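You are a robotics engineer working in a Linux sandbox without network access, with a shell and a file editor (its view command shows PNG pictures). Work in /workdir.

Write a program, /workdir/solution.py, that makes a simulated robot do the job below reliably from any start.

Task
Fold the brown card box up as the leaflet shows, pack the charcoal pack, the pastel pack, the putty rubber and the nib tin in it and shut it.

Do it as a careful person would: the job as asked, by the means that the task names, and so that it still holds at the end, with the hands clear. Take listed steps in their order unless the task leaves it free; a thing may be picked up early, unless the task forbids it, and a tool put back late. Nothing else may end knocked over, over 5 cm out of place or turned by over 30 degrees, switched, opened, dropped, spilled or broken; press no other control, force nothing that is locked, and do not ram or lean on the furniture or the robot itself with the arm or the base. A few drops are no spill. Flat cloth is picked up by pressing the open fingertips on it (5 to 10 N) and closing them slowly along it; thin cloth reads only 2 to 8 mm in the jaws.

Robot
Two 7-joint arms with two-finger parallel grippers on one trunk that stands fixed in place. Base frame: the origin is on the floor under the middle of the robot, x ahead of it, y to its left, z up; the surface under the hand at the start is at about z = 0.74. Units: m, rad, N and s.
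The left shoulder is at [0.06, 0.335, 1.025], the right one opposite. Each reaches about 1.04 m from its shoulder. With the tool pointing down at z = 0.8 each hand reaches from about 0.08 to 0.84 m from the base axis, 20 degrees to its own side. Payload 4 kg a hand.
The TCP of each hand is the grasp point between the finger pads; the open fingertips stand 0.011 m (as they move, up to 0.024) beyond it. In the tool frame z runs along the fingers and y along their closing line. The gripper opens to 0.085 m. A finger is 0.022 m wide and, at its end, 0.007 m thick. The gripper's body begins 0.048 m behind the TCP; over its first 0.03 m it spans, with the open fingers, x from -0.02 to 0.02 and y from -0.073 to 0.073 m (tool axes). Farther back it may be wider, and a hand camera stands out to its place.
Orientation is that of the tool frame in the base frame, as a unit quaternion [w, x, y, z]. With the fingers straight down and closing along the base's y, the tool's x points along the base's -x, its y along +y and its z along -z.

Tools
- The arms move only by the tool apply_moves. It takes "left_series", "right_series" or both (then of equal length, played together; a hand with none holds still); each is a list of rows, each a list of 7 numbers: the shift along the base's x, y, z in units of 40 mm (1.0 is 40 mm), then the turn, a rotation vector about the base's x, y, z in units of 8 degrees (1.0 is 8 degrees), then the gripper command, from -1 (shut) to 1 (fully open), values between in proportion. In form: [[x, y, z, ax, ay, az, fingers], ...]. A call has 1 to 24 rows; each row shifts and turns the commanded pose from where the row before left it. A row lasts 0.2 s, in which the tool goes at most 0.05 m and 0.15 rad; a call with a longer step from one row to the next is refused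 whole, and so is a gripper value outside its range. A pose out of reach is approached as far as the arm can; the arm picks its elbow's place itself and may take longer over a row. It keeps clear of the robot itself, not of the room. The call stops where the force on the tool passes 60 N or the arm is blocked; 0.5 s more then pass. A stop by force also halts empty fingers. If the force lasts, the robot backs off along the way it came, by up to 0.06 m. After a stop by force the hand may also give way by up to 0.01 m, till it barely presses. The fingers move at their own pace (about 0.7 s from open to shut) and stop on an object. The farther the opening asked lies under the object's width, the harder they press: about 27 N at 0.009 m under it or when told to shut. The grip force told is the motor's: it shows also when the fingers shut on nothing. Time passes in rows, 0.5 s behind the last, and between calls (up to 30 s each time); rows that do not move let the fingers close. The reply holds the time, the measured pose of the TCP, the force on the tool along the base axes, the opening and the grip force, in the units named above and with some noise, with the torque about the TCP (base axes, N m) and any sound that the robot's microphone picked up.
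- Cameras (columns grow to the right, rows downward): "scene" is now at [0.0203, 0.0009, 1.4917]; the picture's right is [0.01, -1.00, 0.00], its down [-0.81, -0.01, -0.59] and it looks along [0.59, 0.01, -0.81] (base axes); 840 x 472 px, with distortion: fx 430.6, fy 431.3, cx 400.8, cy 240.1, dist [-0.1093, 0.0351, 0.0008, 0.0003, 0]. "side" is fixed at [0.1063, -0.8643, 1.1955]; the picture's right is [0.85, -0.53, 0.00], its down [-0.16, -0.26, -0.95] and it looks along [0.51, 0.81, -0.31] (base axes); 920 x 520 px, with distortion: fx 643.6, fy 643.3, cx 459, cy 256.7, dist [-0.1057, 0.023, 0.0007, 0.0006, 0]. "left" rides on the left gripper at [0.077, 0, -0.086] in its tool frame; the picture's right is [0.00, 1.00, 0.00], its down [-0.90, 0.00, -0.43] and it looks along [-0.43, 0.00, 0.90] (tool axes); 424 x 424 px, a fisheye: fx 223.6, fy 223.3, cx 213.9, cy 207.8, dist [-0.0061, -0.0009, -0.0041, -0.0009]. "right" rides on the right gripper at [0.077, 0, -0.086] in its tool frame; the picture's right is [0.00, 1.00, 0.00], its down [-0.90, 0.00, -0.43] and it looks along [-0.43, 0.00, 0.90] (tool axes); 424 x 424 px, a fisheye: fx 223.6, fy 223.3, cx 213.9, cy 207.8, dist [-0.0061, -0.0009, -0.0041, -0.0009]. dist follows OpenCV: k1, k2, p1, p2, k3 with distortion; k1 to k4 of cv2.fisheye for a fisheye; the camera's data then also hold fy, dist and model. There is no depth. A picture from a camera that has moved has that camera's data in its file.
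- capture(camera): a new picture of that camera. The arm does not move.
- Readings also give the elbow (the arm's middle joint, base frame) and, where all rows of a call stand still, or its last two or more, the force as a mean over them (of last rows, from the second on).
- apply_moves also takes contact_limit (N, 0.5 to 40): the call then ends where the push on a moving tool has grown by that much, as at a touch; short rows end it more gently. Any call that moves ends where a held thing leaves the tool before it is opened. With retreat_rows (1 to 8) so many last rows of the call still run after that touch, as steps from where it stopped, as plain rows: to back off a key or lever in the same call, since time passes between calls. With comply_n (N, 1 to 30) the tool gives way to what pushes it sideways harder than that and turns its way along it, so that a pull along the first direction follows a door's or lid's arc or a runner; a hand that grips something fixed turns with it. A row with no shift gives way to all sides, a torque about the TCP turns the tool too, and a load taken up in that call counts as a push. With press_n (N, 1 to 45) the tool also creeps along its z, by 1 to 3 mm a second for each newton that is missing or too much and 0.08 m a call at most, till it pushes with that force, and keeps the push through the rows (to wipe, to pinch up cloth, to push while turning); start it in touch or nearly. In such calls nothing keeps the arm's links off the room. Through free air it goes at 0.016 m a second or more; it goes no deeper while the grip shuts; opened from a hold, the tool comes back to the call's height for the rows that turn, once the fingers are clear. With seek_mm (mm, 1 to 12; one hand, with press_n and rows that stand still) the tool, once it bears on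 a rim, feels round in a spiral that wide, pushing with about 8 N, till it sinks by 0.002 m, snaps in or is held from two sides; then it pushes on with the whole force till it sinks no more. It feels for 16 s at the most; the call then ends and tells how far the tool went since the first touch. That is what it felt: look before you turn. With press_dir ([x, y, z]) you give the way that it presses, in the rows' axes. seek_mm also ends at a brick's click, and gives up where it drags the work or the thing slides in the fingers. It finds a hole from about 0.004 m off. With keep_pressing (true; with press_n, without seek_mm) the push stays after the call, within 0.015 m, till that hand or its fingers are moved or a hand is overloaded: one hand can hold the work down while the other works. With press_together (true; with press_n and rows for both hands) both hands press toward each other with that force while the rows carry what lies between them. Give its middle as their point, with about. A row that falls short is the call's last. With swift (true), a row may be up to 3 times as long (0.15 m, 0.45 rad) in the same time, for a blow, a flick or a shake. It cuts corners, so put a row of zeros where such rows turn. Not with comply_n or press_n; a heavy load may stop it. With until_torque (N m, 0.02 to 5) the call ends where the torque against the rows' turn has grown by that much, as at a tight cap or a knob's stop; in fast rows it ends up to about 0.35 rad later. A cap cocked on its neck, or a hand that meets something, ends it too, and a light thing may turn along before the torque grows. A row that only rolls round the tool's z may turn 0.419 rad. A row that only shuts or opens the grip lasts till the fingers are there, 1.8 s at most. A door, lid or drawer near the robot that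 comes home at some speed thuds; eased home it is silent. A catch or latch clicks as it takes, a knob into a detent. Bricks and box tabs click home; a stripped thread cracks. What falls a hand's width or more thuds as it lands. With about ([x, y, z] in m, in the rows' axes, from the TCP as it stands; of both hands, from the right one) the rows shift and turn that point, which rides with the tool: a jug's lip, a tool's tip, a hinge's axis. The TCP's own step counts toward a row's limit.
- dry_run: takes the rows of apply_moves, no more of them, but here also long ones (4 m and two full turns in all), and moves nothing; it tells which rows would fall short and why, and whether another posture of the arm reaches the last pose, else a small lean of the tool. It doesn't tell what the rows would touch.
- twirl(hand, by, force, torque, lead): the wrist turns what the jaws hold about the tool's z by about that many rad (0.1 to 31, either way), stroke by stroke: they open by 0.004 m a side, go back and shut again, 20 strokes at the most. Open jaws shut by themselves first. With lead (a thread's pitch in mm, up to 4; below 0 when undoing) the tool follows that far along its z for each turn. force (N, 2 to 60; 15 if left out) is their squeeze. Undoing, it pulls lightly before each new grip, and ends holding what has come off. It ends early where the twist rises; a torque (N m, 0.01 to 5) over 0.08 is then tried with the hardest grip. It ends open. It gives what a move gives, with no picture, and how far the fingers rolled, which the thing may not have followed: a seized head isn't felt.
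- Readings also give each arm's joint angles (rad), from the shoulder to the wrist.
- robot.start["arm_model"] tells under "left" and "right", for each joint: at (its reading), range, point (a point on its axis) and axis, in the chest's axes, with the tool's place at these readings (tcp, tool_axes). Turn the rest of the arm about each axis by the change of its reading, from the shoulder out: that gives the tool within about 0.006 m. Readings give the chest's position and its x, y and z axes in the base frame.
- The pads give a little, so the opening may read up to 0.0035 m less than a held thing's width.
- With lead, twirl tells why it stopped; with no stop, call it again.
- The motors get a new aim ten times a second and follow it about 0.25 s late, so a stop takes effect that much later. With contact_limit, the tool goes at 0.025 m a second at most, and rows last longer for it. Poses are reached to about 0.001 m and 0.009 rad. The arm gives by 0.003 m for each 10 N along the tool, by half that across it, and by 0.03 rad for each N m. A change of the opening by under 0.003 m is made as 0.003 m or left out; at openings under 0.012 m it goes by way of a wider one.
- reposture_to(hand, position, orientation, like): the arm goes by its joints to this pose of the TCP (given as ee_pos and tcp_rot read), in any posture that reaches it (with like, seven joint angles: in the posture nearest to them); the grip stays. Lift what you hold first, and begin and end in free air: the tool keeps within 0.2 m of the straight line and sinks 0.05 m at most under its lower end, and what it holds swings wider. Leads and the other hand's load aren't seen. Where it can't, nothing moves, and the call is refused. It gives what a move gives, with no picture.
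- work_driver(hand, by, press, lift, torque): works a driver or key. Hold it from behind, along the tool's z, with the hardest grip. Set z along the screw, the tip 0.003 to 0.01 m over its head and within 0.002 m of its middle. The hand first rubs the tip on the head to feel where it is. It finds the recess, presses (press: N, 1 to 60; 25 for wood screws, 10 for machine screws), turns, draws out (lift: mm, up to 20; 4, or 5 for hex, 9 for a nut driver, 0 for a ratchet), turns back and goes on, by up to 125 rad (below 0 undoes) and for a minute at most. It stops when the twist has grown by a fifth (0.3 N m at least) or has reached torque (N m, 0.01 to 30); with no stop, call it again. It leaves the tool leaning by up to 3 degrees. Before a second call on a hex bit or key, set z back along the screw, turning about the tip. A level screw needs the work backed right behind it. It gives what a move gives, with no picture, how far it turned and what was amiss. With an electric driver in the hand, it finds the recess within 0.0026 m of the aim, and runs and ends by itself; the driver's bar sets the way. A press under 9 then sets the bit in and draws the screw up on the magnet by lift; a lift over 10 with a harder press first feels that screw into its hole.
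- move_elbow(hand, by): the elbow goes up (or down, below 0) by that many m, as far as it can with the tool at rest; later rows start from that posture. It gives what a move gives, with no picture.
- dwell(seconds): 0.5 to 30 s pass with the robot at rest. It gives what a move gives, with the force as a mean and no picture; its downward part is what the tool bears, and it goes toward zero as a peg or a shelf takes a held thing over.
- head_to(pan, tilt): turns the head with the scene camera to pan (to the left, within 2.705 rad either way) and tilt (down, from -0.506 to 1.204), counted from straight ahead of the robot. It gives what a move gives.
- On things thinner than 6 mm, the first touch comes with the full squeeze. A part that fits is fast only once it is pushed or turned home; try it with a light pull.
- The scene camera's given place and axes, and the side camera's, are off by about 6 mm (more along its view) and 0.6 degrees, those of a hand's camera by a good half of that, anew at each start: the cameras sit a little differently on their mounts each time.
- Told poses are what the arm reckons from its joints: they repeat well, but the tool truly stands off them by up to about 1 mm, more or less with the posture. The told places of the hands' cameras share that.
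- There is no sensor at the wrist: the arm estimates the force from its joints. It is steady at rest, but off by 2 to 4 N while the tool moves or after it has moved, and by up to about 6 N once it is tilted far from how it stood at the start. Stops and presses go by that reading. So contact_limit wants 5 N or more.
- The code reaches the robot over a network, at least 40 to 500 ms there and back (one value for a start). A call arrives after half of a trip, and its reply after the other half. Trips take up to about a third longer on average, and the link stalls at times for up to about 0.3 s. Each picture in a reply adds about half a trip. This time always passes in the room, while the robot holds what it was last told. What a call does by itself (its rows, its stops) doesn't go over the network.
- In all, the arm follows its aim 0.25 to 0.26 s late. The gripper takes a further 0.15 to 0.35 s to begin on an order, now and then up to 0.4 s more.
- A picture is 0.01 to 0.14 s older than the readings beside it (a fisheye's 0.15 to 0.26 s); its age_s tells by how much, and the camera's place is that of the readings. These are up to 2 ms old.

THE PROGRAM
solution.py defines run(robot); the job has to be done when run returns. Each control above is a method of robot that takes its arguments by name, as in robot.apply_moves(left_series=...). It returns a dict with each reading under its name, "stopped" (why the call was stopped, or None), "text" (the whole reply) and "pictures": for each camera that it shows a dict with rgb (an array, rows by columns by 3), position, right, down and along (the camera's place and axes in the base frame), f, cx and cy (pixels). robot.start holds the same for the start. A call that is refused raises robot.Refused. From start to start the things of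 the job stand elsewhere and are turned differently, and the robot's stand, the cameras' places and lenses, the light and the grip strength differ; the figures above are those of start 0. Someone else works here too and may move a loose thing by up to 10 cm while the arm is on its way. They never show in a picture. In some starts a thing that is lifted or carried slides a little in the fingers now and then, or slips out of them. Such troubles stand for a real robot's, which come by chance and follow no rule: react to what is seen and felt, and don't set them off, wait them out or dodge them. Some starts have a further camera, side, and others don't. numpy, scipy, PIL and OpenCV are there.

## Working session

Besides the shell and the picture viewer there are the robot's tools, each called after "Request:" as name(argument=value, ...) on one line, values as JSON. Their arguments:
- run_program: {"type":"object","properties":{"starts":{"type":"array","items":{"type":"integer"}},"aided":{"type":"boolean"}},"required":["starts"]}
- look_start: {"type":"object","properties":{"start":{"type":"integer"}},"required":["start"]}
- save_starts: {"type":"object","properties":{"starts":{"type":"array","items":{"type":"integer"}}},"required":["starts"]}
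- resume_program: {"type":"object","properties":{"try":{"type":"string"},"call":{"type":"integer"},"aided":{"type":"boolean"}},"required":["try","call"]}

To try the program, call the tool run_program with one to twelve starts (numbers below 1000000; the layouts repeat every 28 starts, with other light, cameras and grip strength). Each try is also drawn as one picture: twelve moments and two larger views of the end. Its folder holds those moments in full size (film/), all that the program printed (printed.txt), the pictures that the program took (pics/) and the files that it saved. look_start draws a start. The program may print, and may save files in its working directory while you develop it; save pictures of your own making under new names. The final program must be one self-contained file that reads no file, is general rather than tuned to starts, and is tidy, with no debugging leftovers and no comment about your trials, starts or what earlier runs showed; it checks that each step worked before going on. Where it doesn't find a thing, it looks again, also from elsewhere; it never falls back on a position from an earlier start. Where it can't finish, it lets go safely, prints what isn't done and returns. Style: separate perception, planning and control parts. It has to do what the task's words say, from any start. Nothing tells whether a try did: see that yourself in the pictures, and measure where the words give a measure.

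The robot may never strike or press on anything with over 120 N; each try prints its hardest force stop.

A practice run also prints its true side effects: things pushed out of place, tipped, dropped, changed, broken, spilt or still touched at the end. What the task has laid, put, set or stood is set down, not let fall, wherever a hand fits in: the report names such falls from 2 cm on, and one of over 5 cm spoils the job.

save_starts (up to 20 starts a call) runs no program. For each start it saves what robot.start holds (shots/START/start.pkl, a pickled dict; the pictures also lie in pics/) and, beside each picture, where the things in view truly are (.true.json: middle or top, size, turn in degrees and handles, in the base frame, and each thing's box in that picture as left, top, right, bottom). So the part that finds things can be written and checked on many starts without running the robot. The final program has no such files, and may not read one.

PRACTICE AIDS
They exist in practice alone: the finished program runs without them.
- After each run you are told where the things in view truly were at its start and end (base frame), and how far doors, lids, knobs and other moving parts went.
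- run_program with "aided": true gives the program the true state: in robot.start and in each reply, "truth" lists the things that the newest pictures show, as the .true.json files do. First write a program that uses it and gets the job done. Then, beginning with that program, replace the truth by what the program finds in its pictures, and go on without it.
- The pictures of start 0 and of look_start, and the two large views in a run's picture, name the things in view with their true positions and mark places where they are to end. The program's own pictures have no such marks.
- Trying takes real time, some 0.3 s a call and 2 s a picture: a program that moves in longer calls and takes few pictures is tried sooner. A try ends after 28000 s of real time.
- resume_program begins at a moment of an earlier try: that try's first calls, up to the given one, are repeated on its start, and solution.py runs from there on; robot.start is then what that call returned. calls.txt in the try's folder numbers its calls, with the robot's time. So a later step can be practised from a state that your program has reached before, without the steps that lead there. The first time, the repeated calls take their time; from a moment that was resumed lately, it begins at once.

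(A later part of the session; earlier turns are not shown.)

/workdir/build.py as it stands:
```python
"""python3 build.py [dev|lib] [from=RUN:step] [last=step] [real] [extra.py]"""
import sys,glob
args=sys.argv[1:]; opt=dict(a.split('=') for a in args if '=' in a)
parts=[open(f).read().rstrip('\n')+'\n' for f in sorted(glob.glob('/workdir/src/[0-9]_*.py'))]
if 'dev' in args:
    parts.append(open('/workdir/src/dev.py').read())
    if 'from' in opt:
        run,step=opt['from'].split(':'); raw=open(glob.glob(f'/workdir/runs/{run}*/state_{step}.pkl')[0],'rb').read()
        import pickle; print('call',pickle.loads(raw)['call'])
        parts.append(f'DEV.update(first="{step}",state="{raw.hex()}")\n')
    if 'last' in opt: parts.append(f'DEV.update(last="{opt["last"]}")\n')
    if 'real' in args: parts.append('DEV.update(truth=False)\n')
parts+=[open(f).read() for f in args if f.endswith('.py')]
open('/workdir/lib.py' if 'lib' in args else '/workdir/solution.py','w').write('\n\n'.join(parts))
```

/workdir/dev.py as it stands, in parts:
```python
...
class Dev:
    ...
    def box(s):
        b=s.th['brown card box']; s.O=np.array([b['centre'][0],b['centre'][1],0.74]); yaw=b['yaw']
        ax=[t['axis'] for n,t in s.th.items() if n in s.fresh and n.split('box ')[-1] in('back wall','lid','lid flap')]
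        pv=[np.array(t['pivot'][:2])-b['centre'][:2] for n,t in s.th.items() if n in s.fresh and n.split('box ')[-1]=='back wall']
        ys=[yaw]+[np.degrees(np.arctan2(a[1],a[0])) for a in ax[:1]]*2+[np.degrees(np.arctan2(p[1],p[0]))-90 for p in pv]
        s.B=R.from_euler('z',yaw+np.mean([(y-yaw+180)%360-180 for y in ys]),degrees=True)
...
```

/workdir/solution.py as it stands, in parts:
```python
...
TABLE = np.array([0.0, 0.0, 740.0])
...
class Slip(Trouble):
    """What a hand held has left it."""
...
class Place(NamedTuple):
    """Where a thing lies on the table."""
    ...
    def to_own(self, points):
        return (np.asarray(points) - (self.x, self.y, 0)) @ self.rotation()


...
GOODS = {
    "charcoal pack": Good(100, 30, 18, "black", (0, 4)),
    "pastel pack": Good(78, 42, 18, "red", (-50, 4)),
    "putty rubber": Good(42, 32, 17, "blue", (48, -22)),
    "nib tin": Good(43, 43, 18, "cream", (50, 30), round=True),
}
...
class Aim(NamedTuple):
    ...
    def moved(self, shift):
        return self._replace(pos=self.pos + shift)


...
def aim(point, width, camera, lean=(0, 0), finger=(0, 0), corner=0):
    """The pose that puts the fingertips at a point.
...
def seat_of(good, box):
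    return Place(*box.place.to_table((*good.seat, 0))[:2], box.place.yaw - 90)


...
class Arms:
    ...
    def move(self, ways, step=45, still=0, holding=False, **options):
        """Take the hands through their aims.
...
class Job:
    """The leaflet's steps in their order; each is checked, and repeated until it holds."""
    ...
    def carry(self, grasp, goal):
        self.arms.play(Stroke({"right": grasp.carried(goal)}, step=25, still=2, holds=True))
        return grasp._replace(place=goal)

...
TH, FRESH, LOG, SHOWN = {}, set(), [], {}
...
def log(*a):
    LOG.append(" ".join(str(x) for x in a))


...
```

```bash
cd /workdir && grep -v "held\|glance" runs/050_start4/log.txt | cut -c1-220 | head -150; cat src/dev.py | sed -n 1,245p
```

```text
look 7 [371.6 219.  -89.4] tipped  err [ 0.5  0.3 -0.6] {} FW=89 WT=87 IW=92 BW=37 LS=89 LBE=92 LLW=96 RS=89 RBE=92
# pack 7
== slide the box 7 939
   9 fly l [  0.1  22.8 178.3] w44 F[-0.5 -0.9 -0.7]  [-0.6  1.  -1.2  1.5  0.3  1.5  0.9]
   12  l [  0.9 -31.2 108.1] w44 F[-0.5 -2.  -0.4]  
   13  l [  0.2 -30.5 108.1] w10 F[-0.9 -1.6 -0.4] IW=94 
   14  l [ -0.2 -72.3  22.9] w10 F[-1.2  0.2  1.7]  
   16  l [122.4  28.4  23.4] w10 F[ 0.1 -1.1  0.3] BW=38 
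   17  l [122.3  28.4  22.9] w10 F[-0.1 -1.1  1.5]  
   18  l [121.9  28.5  23. ] w32 F[ 0.3 -0.5  0.2] WT=85 
   19  l [122.4  27.9  91.1] w32 F[-0.9 -0.7 -1. ]  
look 25 [403.6 170.8  -1.3]   err [-0.9  1.6 -0.8] {'BW': (38, 38)} LF=62 RLW=93
== pack the charcoal pack 25 983
find 26 1 charcoal pack [ 562.5 -250.   170. ] (array([-4.5, -1. ]), 2, [0.748, 0.766])
below charcoal pack [ 568.8 -248.8  165. ] (array([1.8, 0.2]), -3, [0.748, 0.766])
below pastel pack [ 586.2 -181.2  165. ] (array([0.2, 0.8]), -1, [0.748, 0.766])
below putty rubber [ 603.8 -121.2  160. ] (array([-1.2, -7.2]), -3, [0.748, 0.765])
   ! 31 stopped in row 22 (right hand): the force on the tool changed by as much as was asked; the commanded pose now lies on the row's line, as far along as the tool got 
   feel 31 8.6 [ 0.1 -1.3  6.6]
   grasp [ 568.8 -248.8  -15. ] [30.  20.   0.   8.6]
   32  r [ 181.4 -416.    15.1] w50 F[ 0.9 -0.9  2.1]  
   33  r [ 181.4 -415.9   12.7] w30 F[ 1.  -0.7  2.3]  
   34  r [ 180.8 -416.3   69.1] w30 F[ 1.1 -0.8  1.6]  
   35  r [  11.3 -104.6   69.2] w30 F[-1.3 -1.5  1.8]  
   MOVED 36 apply_moves charcoal pack [ -2.  -6. -31.] -2
PRINT DROPPED charco [  10.3 -109.1   38. ] 36
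PRINT Trying to pack the charcoal pack: test.
look 43 [403.6 171.2  -1.3]   err [-0.4  1.5 -0.6] {} 
examine 61 [409.9  96.9] 1.02 charcoal pack [409.7  64.4  75.9] (array([0.7, 1.4]), 0, [0.74, 0.816]) [94.1 32.7 78.5] tilt 38 36
find 61 0 charcoal pack [409.7  64.4  75.9] (array([0.7, 1.4]), 0, [0.74, 0.816])
below charcoal pack [408.4  59.4  75. ] (array([-0.6, -3.6]), -1, [0.74, 0.816])
   ! 67 stopped in row 13 (right hand): the force on the tool changed by as much as was asked; the commanded pose now lies on the row's line, as far along as the tool got 
   feel 67 4.5 [ 2.6 -1.8  3.8]
   grasp [ 409.7   64.4 -104.1] [ 30.   20.  -20.    4.5]
   68  r [  10.  -108.7   12.1] w50 F[ 0.4 -2.4  2.5]  
   69  r [  10.4 -108.4    9.6] w31 F[ 0.9 -2.6  2.9]  
   70  r [  10.  -108.5   70.3] w31 F[ 0.  -0.6  1.5]  
   rest [400 -90 -90] [30.  20.  16.4  4.5]
   71  r [   5.2 -262.2   70.4] w31 F[ 1.7  0.1 -0.3]  
   72  r [   5.4 -262.    70.1] w31 F[ 1.  -2.7  1. ]  
   ! 74 stopped in row 5 (right hand): the force on the tool changed by as much as was asked; the commanded pose now lies on the row's line, as far along as the tool got 
   feel 74 3.7 [ 0.7 -0.2  2.2]
   MOVED 75 apply_moves charcoal pack [  0.   1. -18.] -2
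   75  r [   5.1 -262.6    4.8] w38 F[1.4 0.  2.2]  
   76  r [   5.4 -262.5  110.9] w38 F[ 0.3 -0.5  0.9]  
look 82 [403.6 171.2  -1.3]   err [-0.3  1.8 -0.5] {} 
examine 100 [400 -90] 1.11 charcoal pack [402.7 -72.   87.4] (array([2.7, 1. ]), -1, [0.74, 0.758]) [100.   30.2  20. ] tilt 1 0
find 100 0 charcoal pack [402.7 -72.   87.4] (array([2.7, 1. ]), -1, [0.74, 0.758])
below charcoal pack [400.2 -69.5  90. ] (array([0.2, 3.5]), 2, [0.74, 0.758])
   ! 105 stopped in row 24 (right hand): the force on the tool changed by as much as was asked; the commanded pose now lies on the row's line, as far along as the tool got 
   feel 105 1.0 [ 1.1 -0.7  3. ]
   grasp [402.7 -72.  -92.6] [30. 20.  0.  1.]
   106  r [   7.1 -244.9    8.5] w50 F[ 0.5 -1.7  0.5]  
   107  r [   7.  -245.1    5.9] w30 F[ 0.7 -1.5  0.7]  
   108  r [   7.3 -245.1   70.1] w30 F[1.9 0.2 0.6]  
   109  r [-0.1  3.  69.5] w30 F[ 1.6 -2.1  0.2]  
   112  r [ 0.4  3.3 69.8] w30 F[ 1.  -1.5 -0.1]  
   ! 114 stopped in row 3 (right hand): the force on the tool changed by as much as was asked; the commanded pose now lies on the row's line, as far along as the tool got 
   feel 114 8.9 [ 0.4 -1.2  1.2]
   115  r [-0.4  3.3  9.7] w38 F[ 0.6 -0.9  0.9]  
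   116  r [ -0.3   4.3 111.4] w38 F[-0.2 -1.   2. ]  
look 122 [403.6 171.2  -1.3]   err [-0.6  1.1 -0.7] {} 
find 123 1 charcoal pack [400. 170.  90.] (array([-3., -2.]), 1, [0.743, 0.761])
PRINT    packed [ 0.  -0.2 12. ] 0 3
== pack the charcoal pack 123 1206
find 124 1 charcoal pack [397.5 170.   90. ] (array([-5.5, -2. ]), 1, [0.743, 0.761])
below charcoal pack [402.5 173.8  90. ] (array([-0.5,  1.8]), 1, [0.743, 0.761])
   ! 129 stopped in row 24 (right hand): the force on the tool changed by as much as was asked; the commanded pose now lies on the row's line, as far along as the tool got 
   feel 129 4.0 [ 0.8 -0.9  4.3]
   grasp [402.5 173.8 -90. ] [30. 20.  0.  4.]
   130  r [-0.5  1.2 11. ] w50 F[ 0.6 -0.6  1.2]  
   131  r [-0.5  1.2  8.4] w30 F[ 0.5 -0.6  1.4]  
   132  r [-1.   1.2 70.2] w30 F[ 1.1 -1.8  0.5]  
   133  r [  -9.6 -102.3   69.8] w30 F[0.9 1.  2.6]  
   MOVED 134 apply_moves charcoal pack [  3.  -3. -34.] -1
PRINT DROPPED charco [  -6.3 -106.5   39. ] 38
PRINT Trying to pack the charcoal pack: test.
look 141 [403.6 171.1  -1.3]   err [-0.4  1.7 -0.7] {} 
examine 159 [389.9 100. ] 1.09 charcoal pack [393.5  66.3 -81.7] (array([0.5, 0.3]), -1, [0.74, 0.818]) [92.  32.  78.5] tilt 39 38
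find 159 0 charcoal pack [393.5  66.3 -81.7] (array([0.5, 0.3]), -1, [0.74, 0.818])
below charcoal pack [389.8  72.6 100. ] (array([-3.2,  6.6]), 1, [0.74, 0.818])
   ! 165 stopped in row 14 (right hand): the force on the tool changed by as much as was asked; the commanded pose now lies on the row's line, as far along as the tool got 
   feel 165 4.7 [ 1.  -1.3  3.1]
   grasp [393.5  66.3 -81.7] [ 30.   20.  -20.    4.7]
   166  r [  -5.7 -107.8   12.1] w50 F[ 0.6 -0.2 -0.1] LFE=90 
   167  r [  -5.9 -106.8    9.9] w31 F[ 0.6 -0.3 -0.1]  
   168  r [  -6.4 -106.7   69.8] w31 F[ 2.2 -0.   0.2]  
   rest [400 -90 -90] [30.  20.  18.   4.7]
   169  r [   5.6 -262.5   69.9] w31 F[ 1.8 -0.5  0.8]  
   170  r [   5.6 -262.5   69.7] w31 F[ 1.3 -1.   0.8]  
   ! 172 stopped in row 5 (right hand): the force on the tool changed by as much as was asked; the commanded pose now lies on the row's line, as far along as the tool got 
   feel 172 4.3 [ 0.8 -1.5  3.1]
   MOVED 173 apply_moves charcoal pack [  0.   0. -18.] 2
   173  r [   6.  -262.4    5.1] w38 F[ 1.1 -1.6  2.7]  
   174  r [   5.9 -262.6  110.5] w38 F[ 2.9 -0.9  2.5]  
look 180 [403.6 171.1  -1.1]   err [-0.6  1.4 -0.7] {} 
examine 198 [400 -90] 1.14 charcoal pack [401.8 -71.3 -88.6] (array([1.8, 0.7]), -1, [0.74, 0.758]) [100.1  30.3  20.1] tilt 1 0
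find 198 0 charcoal pack [401.8 -71.3 -88.6] (array([1.8, 0.7]), -1, [0.74, 0.758])
below charcoal pack [399.3 -68.8  90. ] (array([-0.7,  3.2]), -2, [0.74, 0.758])
   ! 204 stopped in row 3 (right hand): the force on the tool changed by as much as was asked; the commanded pose now lies on the row's line, as far along as the tool got 
   feel 204 0.5 [-0.1 -2.9  5.1]
   grasp [401.8 -71.3 -88.6] [30.  20.   0.   0.5]
   205  r [   5.7 -243.3    6.9] w50 F[ 1.8 -1.1  1.3]  
   206  r [   5.7 -243.4    4.1] w30 F[ 1.7 -1.1  1.6]  
   207  r [   6.1 -244.3   68.9] w30 F[ 2.7 -0.2  0.6]  
   208  r [-1.3  4.9 68.5] w30 F[ 1.6 -1.7  0.3]  
   211  r [-1.1  4.8 69.2] w30 F[ 0.6 -1.9 -0.4]  
   ! 213 stopped in row 4 (right hand): the force on the tool changed by as much as was asked; the commanded pose now lies on the row's line, as far along as the tool got 
   feel 213 6.9 [ 3.3 -0.4  3.1]
   214  r [0.  4.1 8.3] w39 F[ 2.7 -0.4  2.5]  
   215  r [ -0.3   3.6 111.6] w39 F[ 2.2 -2.1  0.7]  
look 221 [403.6 171.1  -1.1]   err [-0.3  1.8 -0.7] {} 
find 222 1 charcoal pack [397.5 172.5  90. ] (array([-4.5, -1.5]), 2, [0.743, 0.761])
PRINT    packed [-1.3  1.  12. ] 0 3
== pack the pastel pack 222 1430
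find 223 1 pastel pack [ 582.5 -185.   170. ] (array([-3.5, -3. ]), 4, [0.748, 0.766])
below pastel pack [ 588.8 -182.5  165. ] (array([ 2.8, -0.5]), -1, [0.748, 0.766])
below putty rubber [ 607.5 -115.   160. ] (array([ 2.5, -1. ]), -3, [0.748, 0.765])
below nib tin [626.2 -47.5   0. ] (array([ 2.2, -0.5]), 16, [0.748, 0.766])
   ! 228 stopped in row 23 (right hand): the force on the tool changed by as much as was asked; the commanded pose now lies on the row's line, as far along as the tool got 
   feel 228 9.0 [-0.2 -1.2  2.5]
   grasp [ 588.8 -182.5  -15. ] [42. 20.  0.  9.]
   229  r [ 196.6 -349.6   17.9] w62 F[ 1.1 -0.8  1.9]  
   230  r [ 196.6 -349.4   13.8] w42 F[ 1.1 -0.8  2. ]  
   231  r [ 196.9 -349.5   70.4] w42 F[ 2.  -1.5  0.4]  
   232  r [-53.2 -58.3  69.9] w42 F[ 2.2 -0.6  1.2]  
   MOVED 233 apply_moves pastel pack [  4.  11. -37.] 9
PRINT DROPPED pastel [-48.8 -44.6  36. ] 43
PRINT Trying to pack the pastel pack: test.
look 240 [403.9 171.1  -1.1]   err [-0.4  1.5 -0.7] {} 
examine 258 [348.7 146.2] 1.19 pastel pack [352.6 130.6 -88.9] (array([-0.4,  0.6]), 2, [0.743, 0.81]) [71.9 43.8 73.1] tilt 44 43
find 258 0 pastel pack [352.6 130.6 -88.9] (array([-0.4,  0.6]), 2, [0.743, 0.81])
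below charcoal pack [400.1 173.1  90. ] (array([-1.9, -0.9]), 2, [0.743, 0.761])
below pastel pack [351.4 125.6  85. ] (array([-1.6, -4.4]), -4, [0.743, 0.81])
   ! 263 stopped in row 20 (right hand): the force on the tool changed by as much as was asked; the commanded pose now lies on the row's line, as far along as the tool got 
   feel 263 43.4 [ 1.1 -1.5  3.1]
   grasp [352.6 130.6 -88.9] [42.  20.   0.  43.4]
   264  r [-49.6 -43.6  52.1] w62 F[ 3.6 -1.8  0. ]  
   265  r [-50.  -43.3  48.4] w42 F[ 2.9 -2.  -0.2]  
   266  r [-50.2 -43.3 105.3] w42 F[ 2.1 -1.2  0.8]  
   rest [370 -60 -90] [ 42.   20.  -44.   43.4]
   267  r [ -26.  -233.1  105.3] w42 F[ 1.8 -1.8  2.5]  
   268  r [ -26.2 -232.9  105.2] w42 F[ 1.7 -1.4  0.9]  
   ! 270 stopped in row 13 (right hand): the force on the tool changed by as much as was asked; the commanded pose now lies on the row's line, as far along as the tool got 
   feel 270 18.7 [ 1.5 -2.8  1.3]
   271  r [ -25.9 -234.5   19.9] w50 F[ 2.  -2.4  1.7]  
   272  r [ -26.4 -235.4  111.5] w50 F[ 3.1 -1.9  2.2]  
look 278 [403.6 171.1  -1.1]   err [-0.2  1.8 -0.7] {} 
examine 296 [370 -60] 1.22 pastel pack [370.8 -52.7  88.8] (array([0.8, 0.3]), 0, [0.74, 0.758]) [78.1 43.3 21.7] tilt 5 0
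find 296 0 pastel pack [370.8 -52.7  88.8] (array([0.8, 0.3]), 0, [0.74, 0.758])
# ---- practice overlay -------------------------------------------------------
import pickle, time
np.set_printoptions(suppress=True, precision=1, linewidth=200)
DEV = dict(truth=True, first=None, last=None, verbose=True)
TH, FRESH, LOG, SHOWN = {}, set(), [], {}
PRE = "brown card box "


_print = print


def print(*a):
    _print(*a); log("PRINT", *a)


def log(*a):
    LOG.append(" ".join(str(x) for x in a))


def short(n):
    return "LID" if n == "lid" else "".join(w[0] for w in n.split()).upper()


def true_box(prior=None):
    angles = dict(prior.angles if prior else FLAT)
    for n in angles:
        if PRE + n in TH:
            angles[n] = TH[PRE + n]["now"]
    b = TH["brown card box"]
    tipped = b["centre"][2] > 0.750 and angles["back wall"] > 5
    names = ["lid", "lid flap", "back wall"] + ([] if tipped else ["left side", "right side", "front wall"])
    box = Box(Place(0, 0, 0), angles, tipped)
    fr = box.frames()
    own = [fr[PANELS[n].parent] @ np.r_[PANELS[n].hinge, 1.4, 1] for n in names if PRE + n in FRESH]
    tab = [TH[PRE + n]["pivot"] for n in names if PRE + n in FRESH]
    own.append(fr["floor"] @ np.r_[0, 0, 1.4, 1]); tab.append(b["centre"])
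    own, tab = np.array(own)[:, :2], np.array(tab)[:, :2] * 1000
    if len(own) < 3:
        return box._replace(place=prior.place if prior else Place(*tab[-1], b["yaw"]))
    p, q = (own - own.mean(0)) @ (1, 1j), (tab - tab.mean(0)) @ (1, 1j)
    turn = np.sum(q * p.conj()); turn /= abs(turn)
    o = tab.mean(0) @ (1, 1j) - turn * (own.mean(0) @ (1, 1j))
    return box._replace(place=Place(o.real, o.imag, np.degrees(np.angle(turn))))


def changes():
    out = []
    for n in FLAT:
        if PRE + n in FRESH and abs(TH[PRE + n]["now"] - SHOWN.get(n, 0)) > 1.5:
            SHOWN[n] = TH[PRE + n]["now"]
            out.append(f"{short(n)}={SHOWN[n]:.0f}")
    return " ".join(out)


_call, _play = Arms.call, Arms.play
COUNT = [0]


def call(self, control, **a):
    r = _call(self, control, **a)
    COUNT[0] += 1
    if r.get("truth"):
        for t in r["truth"]:
            n = t["name"]
            if n in TH and "centre" in t and (n == "brown card box" or not n.startswith(PRE)):
                d = (np.array(t["centre"]) - TH[n]["centre"]) * 1000
                if np.linalg.norm(d) > 12 and not any(self.holds(h) and self.reading[h + "_grasp_force"] > 3 for h in HANDS):
                    log("   MOVED", COUNT[0], control, n, d, round(wrap(t["yaw"] - TH[n]["yaw"])))
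        TH.update({t["name"]: t for t in r["truth"]})
        m = self.measured("right")
        for t in r["truth"]:
            d = (np.array(t.get("centre", (0, 0, 0))) * 1000 - TABLE - m.pos) @ m.rot
            if t["name"] in GOODS and np.linalg.norm(d) < 40 and control != "reposture_to":
                log("      held", COUNT[0], round(self.reading["clock"], 1), t["name"][:4], d, t["foot_top_z"], round(self.reading["right_grasp_force"]))
        FRESH.clear(); FRESH.update(t["name"] for t in r["truth"])
    if r.get("stopped") or r.get("heard"):
        log("   !", COUNT[0], r.get("stopped") or "", r.get("heard") or "")
    return r


def play(self, stroke, later=()):
    try:
        _play(self, stroke, later)
    finally:
        pl = JOB[0].box.place
        log("  ", COUNT[0], "fly" if stroke.fly else "press" if stroke.press else "", *[
            f"{h[0]} {pl.to_own(m.pos + m.rot[:, 2] * finger_length(m.width))} w{m.width:.0f} F{self.force(h) @ pl.rotation()}"
            for h in HANDS if h in stroke.ways or np.linalg.norm(self.force(h)) > 6 and h not in self.pressing for m in [self.measured(h)]], changes(),
            np.array(self.reading[next(iter(stroke.ways)) + "_joint angles"]) if stroke.fly else "")


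Arms.call, Arms.play = call, play
_Eyes, JOB = Eyes, []


class Eyes(_Eyes):
    taken = []
    records = []

    def picture(self, camera):
        p = super().picture(camera)
        self.taken.append(dict(camera=camera, call=COUNT[0], balls=p.robot_balls, mount=p.mount, grey=self.greys[camera],
                               shot={**p.shot, "rgb": cv2.imencode(".png", p.shot["rgb"])[1]},
                               truth=true_box(JOB[0].box)[:] if TH else None, things={n: TH[n] for n in (*GOODS, "goods board") if n in TH}))
        if TH:
            self.taken[-1]["truth"] = (tuple(self.taken[-1]["truth"][0]), *self.taken[-1]["truth"][1:])
        return p

    def note(self, kind, prior, got, **more):
        self.records.append(dict(kind=kind, pictures=list(self.taken), prior=prior and (tuple(prior.place), prior.angles, prior.tipped), **more))
        shots = [t["truth"] for t in self.taken if t["camera"] == "scene"]
        self.taken.clear()
        if got is None:
            return None
        if not TH:
            log(kind, COUNT[0], np.array(got.place), {short(n): round(got.angles[n]) for n in more.get("hinges", ())})
            return got
        t = Box(Place(*shots[-1][0]), *shots[-1][1:])
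        log(kind, COUNT[0], np.array(t.place), "tipped" * t.tipped, "WRONGTIP" * (t.tipped != got.tipped), "err", np.array(got.place) - t.place,
            {short(n): (round(t.angles[n]), round(got.angles[n])) for n in more.get("hinges", ())}, changes())
        return t if DEV["truth"] else got

    def survey(self):
        box, site = super().survey()
        log("mounts", *self.mounts.values())
        return self.note("survey", None, box), site

    def look(self, box, hinges):
        try:
            got, site = super().look(box, hinges)
        except Trouble:
            self.note("look", box, box, hinges=hinges)
            raise
        got = self.note("look", box, got, hinges=hinges)
        if DEV["truth"]:
            site = Site(self.scene, got)
        return got, site

    def overview(self):
        self.scene = super().overview()
        return self.scene

    def glance(self, hand, box):
        try:
            got = super().glance(hand, box)
        except Trouble:
            self.note("glance", box, box)
            raise
        return self.note("glance", box, got)

    def versus(self, good, place):
        name = [n for n in GOODS if GOODS[n] == good][0]
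        t = TH.get(name)
        return name, np.array(place), t and (np.array(place[:2]) - np.array(t["centre"][:2]) * 1000, round(wrap(place.yaw - t["yaw"], 180)), t["foot_top_z"])

    def examine(self, good, site, spot):
        self.taken.clear()
        score, lie = super().examine(good, site, spot)
        name = [n for n in GOODS if GOODS[n] == good][0]
        log("examine", COUNT[0], spot, round(score, 2), *self.versus(good, lie.place), np.array(lie[1:4]), "tilt", round(np.degrees(np.arccos(lie.normal[2]))), TH.get(name, {}).get("tilt"))
        self.note("fallen", JOB[0].box, None, name=name, spot=spot)
        return score, lie

    def find(self, good, *a):
        try:
            lie = super().find(good, *a)
            log("find", COUNT[0], len(self.taken), *(self.versus(good, lie.place) if lie else ["NONE"]))
            return lie
        finally:
            self.note("find", JOB[0].box, None, good=tuple(good))

    def below_hand(self, goods, site, middle):
        seen = super().below_hand(goods, site, middle)
        for good, place in seen.items():
            log("below", *self.versus(good, place))
        self.note("below", JOB[0].box, None, middle=tuple(middle))
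        return seen


_feel = Arms.feel


def feel(self, hand, target, **a):
    z = _feel(self, hand, target, **a)
    log("   feel", COUNT[0], round(z, 1), self.force(hand))
    return z


Arms.feel = feel
_lifting, _best_rest = lifting, best_rest


def lifting(g):
    log("   grasp", np.array(g.place), np.array(g[1:]))
    return _lifting(g)


def best_rest(*a):
    g = _best_rest(*a)
    log("   rest", np.array(g.place), np.array(g[1:]))
    return g


_achieve = Job.achieve


def achieve(self, goal, *a):
    log("==", goal, COUNT[0], round(self.arms.reading.get("clock", 0)))
    return _achieve(self, goal, *a)


Job.achieve = achieve


def run(robot):
    TH.update({t["name"]: t for t in robot.start.get("truth") or []}); FRESH.update(TH)
    job = Job(robot); JOB.append(job)
    t0 = time.time()
    try:
        if DEV["first"]:
            state = pickle.loads(bytes.fromhex(DEV["state"]))
            job.eyes.mounts, job.eyes.greys = state["mounts"], state["greys"]
            job.box = Box(Place(*state["box"][0]), *state["box"][1:])
            job.station = state.get("station") and Place(*state["station"])
            for h in HANDS:
                job.arms.aim[h] = job.arms.aim[h]._replace(width=state["widths"][h])
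            job.look()
        else:
            job.box, job.site = job.eyes.survey()
        steps = [s for _, s in job.steps()[1:]]
        names = [s.__name__ for s in steps]
        for step in steps[names.index(DEV["first"] or names[0]):names.index(DEV["last"] or names[-1]) + 1]:
            log("#", step.__name__, COUNT[0])
            pickle.dump(dict(call=COUNT[0], mounts=job.eyes.mounts, greys=job.eyes.greys, station=job.station and tuple(job.station), box=(tuple(job.box.place), *job.box[1:]),
                             widths={h: job.arms.aim[h].width for h in HANDS}), open(f"state_{step.__name__}.pkl", "wb"))
            step()
        print("DONE", COUNT[0], round(time.time() - t0))
    except Trouble as trouble:
        print(f"Not done: {trouble}.")
    finally:
        try:
            job.arms.let_go()
        finally:
            open("log.txt", "w").write("\n".join(LOG) + "\n")
            pickle.dump(Eyes.records, open("records.pkl", "wb"))
```

View /workdir/runs/050_start4/film.png

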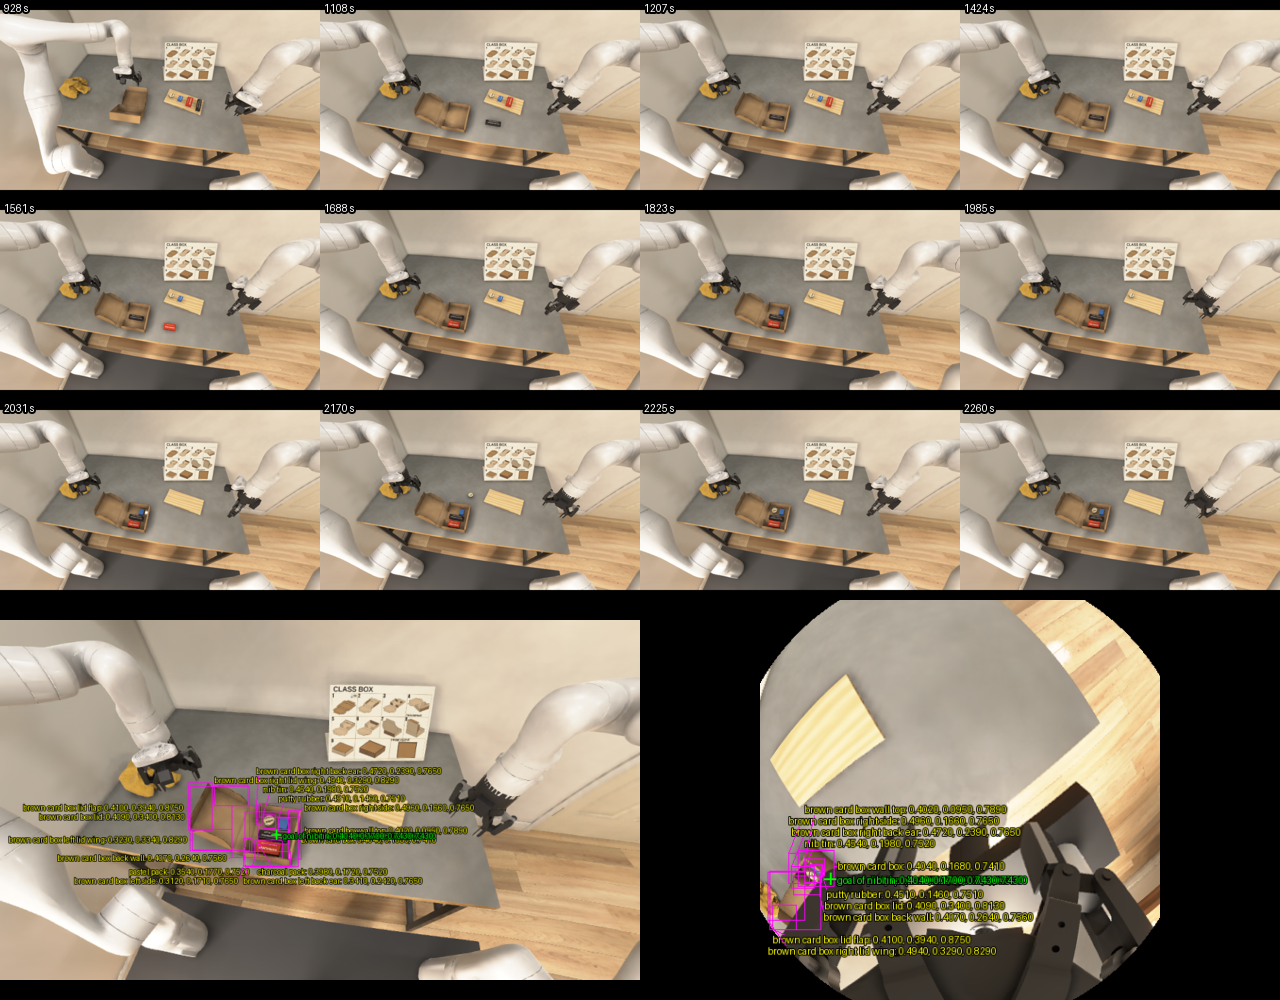

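```bash
cd /workdir && grep -v "held\|glance" runs/050_start4/log.txt | cut -c1-200 | sed -n 150,330p
```

```text
find 296 0 pastel pack [370.8 -52.7  88.8] (array([0.8, 0.3]), 0, [0.74, 0.758])
below pastel pack [370.8 -50.2  90. ] (array([0.8, 2.8]), 1, [0.74, 0.758])
   ! 301 stopped in row 24 (right hand): the force on the tool changed by as much as was asked; the commanded pose now lies on the row's line, as far along as the tool got 
   feel 301 0.9 [ 2.  -2.1  3.4]
   grasp [370.8 -52.7 -91.2] [42.  20.   0.   0.9]
   302  r [ -24.6 -227.1    9.9] w62 F[ 2.2 -1.5  1.3]  
   303  r [ -25.7 -226.3    5.8] w42 F[ 2.3 -2.   2.2]  
   304  r [ -24.5 -226.9   69.9] w42 F[ 2.3 -0.3  2.4]  
   305  r [-49.7   4.3  70. ] w42 F[ 3.5 -2.7  0.7]  
   308  r [-49.6   4.1  69.7] w42 F[ 3.1 -1.5  1.1]  
   ! 310 stopped in row 3 (right hand): the force on the tool changed by as much as was asked; the commanded pose now lies on the row's line, as far along as the tool got 
   feel 310 8.9 [ 1.  -1.2  2.6]
   311  r [-49.8   3.8  10.4] w50 F[ 1.6 -0.9  2.5]  
   312  r [-49.7   3.5 112. ] w50 F[ 3.2 -1.   1.8]  
look 318 [402.6 170.8  -1.1]   err [-0.4  1.8 -0.7] {} 
find 319 1 pastel pack [350.  177.5  90. ] (array([-2. , -1.5]), 2, [0.743, 0.761])
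PRINT    packed [-50.4   4.8  12. ] 0 3
== pack the pastel pack 319 1657
find 320 1 pastel pack [350.  177.5  90. ] (array([-2. , -1.5]), 2, [0.743, 0.761])
below charcoal pack [405.  173.8  90. ] (array([-2. , -0.2]), 1, [0.743, 0.761])
below pastel pack [351.2 178.8  90. ] (array([-0.8, -0.2]), 2, [0.743, 0.761])
   ! 325 stopped in row 10 (right hand): the force on the tool changed by as much as was asked; the commanded pose now lies on the row's line, as far along as the tool got 
   feel 325 43.4 [ 2.9 -2.2  2.6]
   grasp [351.2 178.8 -90. ] [42.  20.   0.  43.4]
   326  r [-51.4   3.4  51.4] w61 F[ 1.7 -1.1 -0.2]  
   328  r [-51.2   3.6  52.1] w62 F[ 2.1 -1.1  0.3]  
PRINT Trying to pack the pastel pack: the right hand closed and missed it.
look 334 [402.6 170.8  -1.1]   err [-0.3  2.  -0.8] {} 
find 335 1 pastel pack [350.  177.5  90. ] (array([-2. , -1.5]), 2, [0.743, 0.761])
PRINT    packed [-50.5   4.5  12. ] 0 1
== pack the putty rubber 335 1688
find 336 1 putty rubber [ 602.5 -115.   160. ] (array([-2.5, -1. ]), -3, [0.748, 0.765])
below putty rubber [ 605. -115.  160.] (array([ 0., -1.]), -3, [0.748, 0.765])
below nib tin [625.  -47.5   0. ] (array([ 1. , -0.5]), 16, [0.748, 0.766])
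   ! 341 stopped in row 24 (right hand): the force on the tool changed by as much as was asked; the commanded pose now lies on the row's line, as far along as the tool got 
   feel 341 8.7 [ 2.8 -3.   2.4]
   grasp [ 605. -115.  -20.] [32.  20.   0.   8.7]
   342  r [ 213.  -280.9   16.8] w52 F[ 2.4 -1.8  0.9]  
   343  r [ 212.9 -280.6   13.8] w31 F[ 1.2 -2.4  4. ]  
   344  r [ 213.  -281.2   69.8] w31 F[ 2.5 -0.4  1. ]  
   345  r [ 38.7 -53.9  69.7] w30 F[ 2.3 -2.6  1.5]  
   MOVED 346 apply_moves putty rubber [ 13.  41. -61.] 158
PRINT DROPPED putty  [ 50.1 -12.1  11. ] 180
PRINT Trying to pack the putty rubber: test.
look 353 [402.6 170.8  -1.1]   err [-0.5  1.9 -0.8] {} 
examine 371 [438.8 147.6] 1.26 putty rubber [452.4 160.   76. ] (array([0.4, 1. ]), 0, [0.743, 0.76]) [42.3 32.6 21.4] tilt 2 180
find 371 0 putty rubber [452.4 160.   76. ] (array([0.4, 1. ]), 0, [0.743, 0.76])
below charcoal pack [407.4 175.   90. ] (array([0.4, 1. ]), 1, [0.743, 0.761])
   ! 377 stopped in row 3 (right hand): the force on the tool changed by as much as was asked; the commanded pose now lies on the row's line, as far along as the tool got 
   feel 377 4.0 [ 0.9 -0.1  3.3]
   grasp [452.4 160.  -14. ] [42. 20.  0.  4.]
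   378  r [ 50.7 -12.5  12.6] w61 F[ 1.6 -1.   1.8]  
   379  r [ 50.8 -12.2   8.7] w40 F[ 1.7 -1.4  4.8]  
   380  r [ 50.6 -12.1  69.2] w40 F[ 1.5 -0.   1.9]  
   381  r [ 47.6 -23.2  69.4] w40 F[ 3.  -0.4  1.9]  
   384  r [ 47.2 -22.7  69.2] w40 F[ 2.9 -0.4  1.9]  
   ! 385 stopped in row 24 (right hand): the force on the tool changed by as much as was asked; the commanded pose now lies on the row's line, as far along as the tool got 
   feel 385 16.1 [ 2.6 -0.5  3.3]
   386  r [ 47.6 -21.5  17.4] w50 F[2.1 0.5 3.1]  
   387  r [ 47.6 -21.7 111.6] w50 F[ 1.3 -1.   2.8]  
look 393 [402.6 170.1  -1.3]   err [-0.5  2.  -0.7] {} 
examine 411 [449.7 148.6] 1.28 putty rubber [450.1 149.5  -1.8] (array([1.1, 1.5]), -1, [0.743, 0.76]) [42.3 32.3 22.1] tilt 1 180
find 411 0 putty rubber [450.1 149.5  -1.8] (array([1.1, 1.5]), -1, [0.743, 0.76])
PRINT    packed [ 47.8 -22.5  11. ] 180 2
== pack the putty rubber 411 1873
examine 429 [450.1 149.5] 1.27 putty rubber [449.9 148.8  -1.9] (array([0.9, 0.8]), -1, [0.743, 0.76]) [42.3 32.6 22.1] tilt 2 180
find 429 0 putty rubber [449.9 148.8  -1.9] (array([0.9, 0.8]), -1, [0.743, 0.76])
below charcoal pack [403.6 173.8  85. ] (array([ 0.6, -0.2]), -1, [0.743, 0.761])
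below nib tin [354.9 193.8   0. ] (array([-269.1,  240.8]), 16, [0.748, 0.766])
PRINT Trying to pack the putty rubber: it does not lie as it was seen.
look 438 [402.6 170.1  -1.3]   err [-0.6  2.2 -0.7] {} 
examine 456 [449.9 148.8] 1.28 putty rubber [449.8 149.4  -1.5] (array([0.8, 1.4]), 0, [0.743, 0.76]) [42.1 33.1 22.6] tilt 4 180
find 456 0 putty rubber [449.8 149.4  -1.5] (array([0.8, 1.4]), 0, [0.743, 0.76])
PRINT    packed [ 47.9 -22.7  11. ] 180 1
== pack the nib tin 456 1985
find 457 1 nib tin [625. -50.   0.] (array([ 1., -3.]), 16, [0.748, 0.766])
below nib tin [623.8 -47.5   0. ] (array([-0.2, -0.5]), 16, [0.748, 0.766])
   ! 462 stopped in row 24 (right hand): the force on the tool changed by as much as was asked; the commanded pose now lies on the row's line, as far along as the tool got 
   feel 462 8.9 [2.3 0.  2.5]
   grasp [623.8 -47.5 -60. ] [43.  20.   0.   8.9]
   463  r [ 228.6 -212.2   17.9] w62 F[ 1.1 -1.1  0.3] RFE=90 
   464  r [ 228.2 -212.7   13.5] w42 F[ 1.  -0.4  0.8]  
   465  r [ 228.9 -212.    70. ] w42 F[ 2.3 -0.9  0.8]  
   466  r [ 45.7 -63.6  70.3] w42 F[ 0.9 -0.3  2.4]  
   MOVED 467 apply_moves nib tin [  0.   3. -50.] 35
PRINT DROPPED nib ti [ 45.2 -59.8  24. ] 88
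PRINT Trying to pack the nib tin: test.
look 474 [402.6 170.1  -1.3]   err [-0.7  2.4 -0.8] {} 
examine 492 [444.9 136.8] 0.93 nib tin [445.1 112.3  -0.1] (array([0.1, 1.3]), 1, [0.734, 0.794]) [43.  19.5 47.4] tilt 88 88
find 492 0 nib tin [445.1 112.3  -0.1] (array([0.1, 1.3]), 1, [0.734, 0.794])
below charcoal pack [338.9 163.6  90. ] (array([-64.1, -10.4]), 4, [0.743, 0.761])
below pastel pack [353.9 178.6  90. ] (array([1.9, 0.6]), 2, [0.743, 0.761])
   ! 497 stopped in row 18 (right hand): the force on the tool changed by as much as was asked; the commanded pose now lies on the row's line, as far along as the tool got 
   feel 497 21.9 [ 1.8 -1.   4.3]
   grasp [445.1 112.3 -90.1] [43.  20.   0.  21.9]
   498  r [ 45.5 -59.3  30.7] w63 F[ 3.3 -0.6  2.3]  
   499  r [ 44.7 -58.5  26.6] w42 F[ 2.2 -0.2  2.7]  
   500  r [ 45.3 -58.6  83.5] w42 F[2.4 0.2 2.6]  
   rest [610 120 -90] [ 43.   20.  -45.   21.9]
   501  r [209.7 -44.8  83.9] w42 F[ 0.7 -0.2  1.2]  
   502  r [209.5 -45.2  83.1] w42 F[2.  0.3 2.1]  
   ! 504 stopped in row 4 (right hand): the force on the tool changed by as much as was asked; the commanded pose now lies on the row's line, as far along as the tool got 
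   feel 504 23.8 [ 2.5 -2.4  4.3]
   MOVED 505 apply_moves nib tin [ -2.  -9. -11.] -6
   505  r [209.6 -45.9  25.1] w51 F[ 2.6 -1.8  2.2]  
   506  r [210.  -46.4 110.9] w51 F[ 2.  -0.1  2.3]  
look 512 [402.8 168.7  -1.4]   err [-1.   2.1 -0.9] {} 
examine 530 [610 120] 1.1 nib tin [607.2 109.1  21.1] (array([-0.8, -0.9]), 57, [0.74, 0.758]) [43.3 41.6 22.5] tilt 6 0
find 530 0 nib tin [607.2 109.1  21.1] (array([-0.8, -0.9]), 57, [0.74, 0.758])
below nib tin [608.4 109.1   0. ] (array([ 0.4, -0.9]), 36, [0.74, 0.758])
   ! 535 stopped in row 24 (right hand): the force on the tool changed by as much as was asked; the commanded pose now lies on the row's line, as far along as the tool got 
   feel 535 4.6 [ 2.2 -1.2  3.9]
   grasp [607.2 109.1 -68.9] [ 43.   20.  -20.    4.6]
   536  r [208.  -55.2  13.3] w63 F[ 2.7 -0.9  2.8]  
   537  r [207.4 -53.8   9.4] w42 F[ 2.7 -0.9  3. ]  
   538  r [207.6 -53.5  69.6] w42 F[ 2.  -1.2  2. ]  
   539  r [49.1 29.9 69.6] w42 F[ 4.5 -1.5  3.5]  
   542  r [48.8 30.1 69.3] w42 F[ 4.  -2.3  4.3]  
   ! 544 stopped in row 3 (right hand): the force on the tool changed by as much as was asked; the commanded pose now lies on the row's line, as far along as the tool got 
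   feel 544 12.4 [ 1.6 -0.2  3.4]
   545  r [49.9 28.6 14.2] w51 F[2.4 1.8 4. ]  
   546  r [ 49.6  28.7 111.3] w51 F[ 2.2 -1.6  2.7]  
look 552 [404.2 168.4  -1.5]   err [-0.9  2.1 -0.9] {} 
find 553 1 nib tin [452.5 197.5   0. ] (array([-1.5, -0.5]), 59, [0.743, 0.761])
PRINT    packed [49.5 29.6 12. ] 0 3
== pack the nib tin 553 2225
find 554 1 nib tin [452.5 197.5   0. ] (array([-1.5, -0.5]), 59, [0.743, 0.761])
below charcoal pack [397.5 175.   90. ] (array([-0.5,  3. ]), 1, [0.743, 0.761])
below pastel pack [355.  178.8  85. ] (array([1. , 1.8]), -3, [0.743, 0.761])
below nib tin [452.5 197.5   0. ] (array([-1.5, -0.5]), 59, [0.743, 0.761])
   ! 559 stopped in row 17 (right hand): the force on the tool changed by as much as was asked; the commanded pose now lies on the row's line, as far along as the tool got 
   feel 559 24.6 [ 2.7 -2.6  3.9]
   grasp [ 452.5  197.5 -150. ] [ 43.   20.  -20.   24.6]
   560  r [46.5 27.9 32.2] w63 F[ 2.6 -1.5  2.5]  
   562  r [46.5 28.  32.6] w64 F[ 2.6 -1.7  2.7]  
PRINT Trying to pack the nib tin: the right hand closed and missed it.
look 568 [404.2 168.4  -1.5]   err [-0.6  2.1 -0.8] {} 
find 569 1 nib tin [452.5 197.5   0. ] (array([-1.5, -0.5]), 59, [0.743, 0.761])
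PRINT    packed [49.3 29.5 12. ] 0 1
PRINT DONE 569 1166
```

```bash
cd /workdir
cat > /tmp/drop2.py <<'E'
# ---- drop test --------------------------------------------------------------
RNG = np.random.default_rng()
_put_in = Job.put_in
DROPPED = set()


def put_in(self, good, grasp):
    if good in DROPPED:
        return _put_in(self, good, grasp)
    DROPPED.add(good)
    seat = seat_of(good, self.box)
    share = RNG.uniform(0, 1) if RNG.random() < 0.5 else RNG.uniform(0.7, 1)
    at = Place(*(np.array(grasp.place) * (1 - share) + np.array(seat) * share))
    grasp = self.carry(grasp, at)
    self.arms.move({"right": [self.arms.aim["right"]._replace(width=grasp.span + 20)]}, still=4)
    self.arms.move({"right": [self.arms.aim["right"].moved((0, 30, 50))]})
    name = [n for n in GOODS if GOODS[n] == good][0]
    t = TH[name]
    log("DROPPED", name[:6], round(share, 2), self.box.place.to_own(np.array(t["centre"]) * 1000 - TABLE), t.get("tilt"))
    raise Slip("test")


Job.put_in = put_in
_print = lambda *a, p=_print: p(*a) if "test" not in str(a) else None
E
python3 build.py dev real /tmp/drop2.py && tail -5 solution.py && grep -n "^DEV" solution.py
```

```text
    raise Slip("test")


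Job.put_in = put_in
_print = lambda *a, p=_print: p(*a) if "test" not in str(a) else None
1903:DEV = dict(truth=True, first=None, last=None, verbose=True)
2147:DEV.update(truth=False)
```

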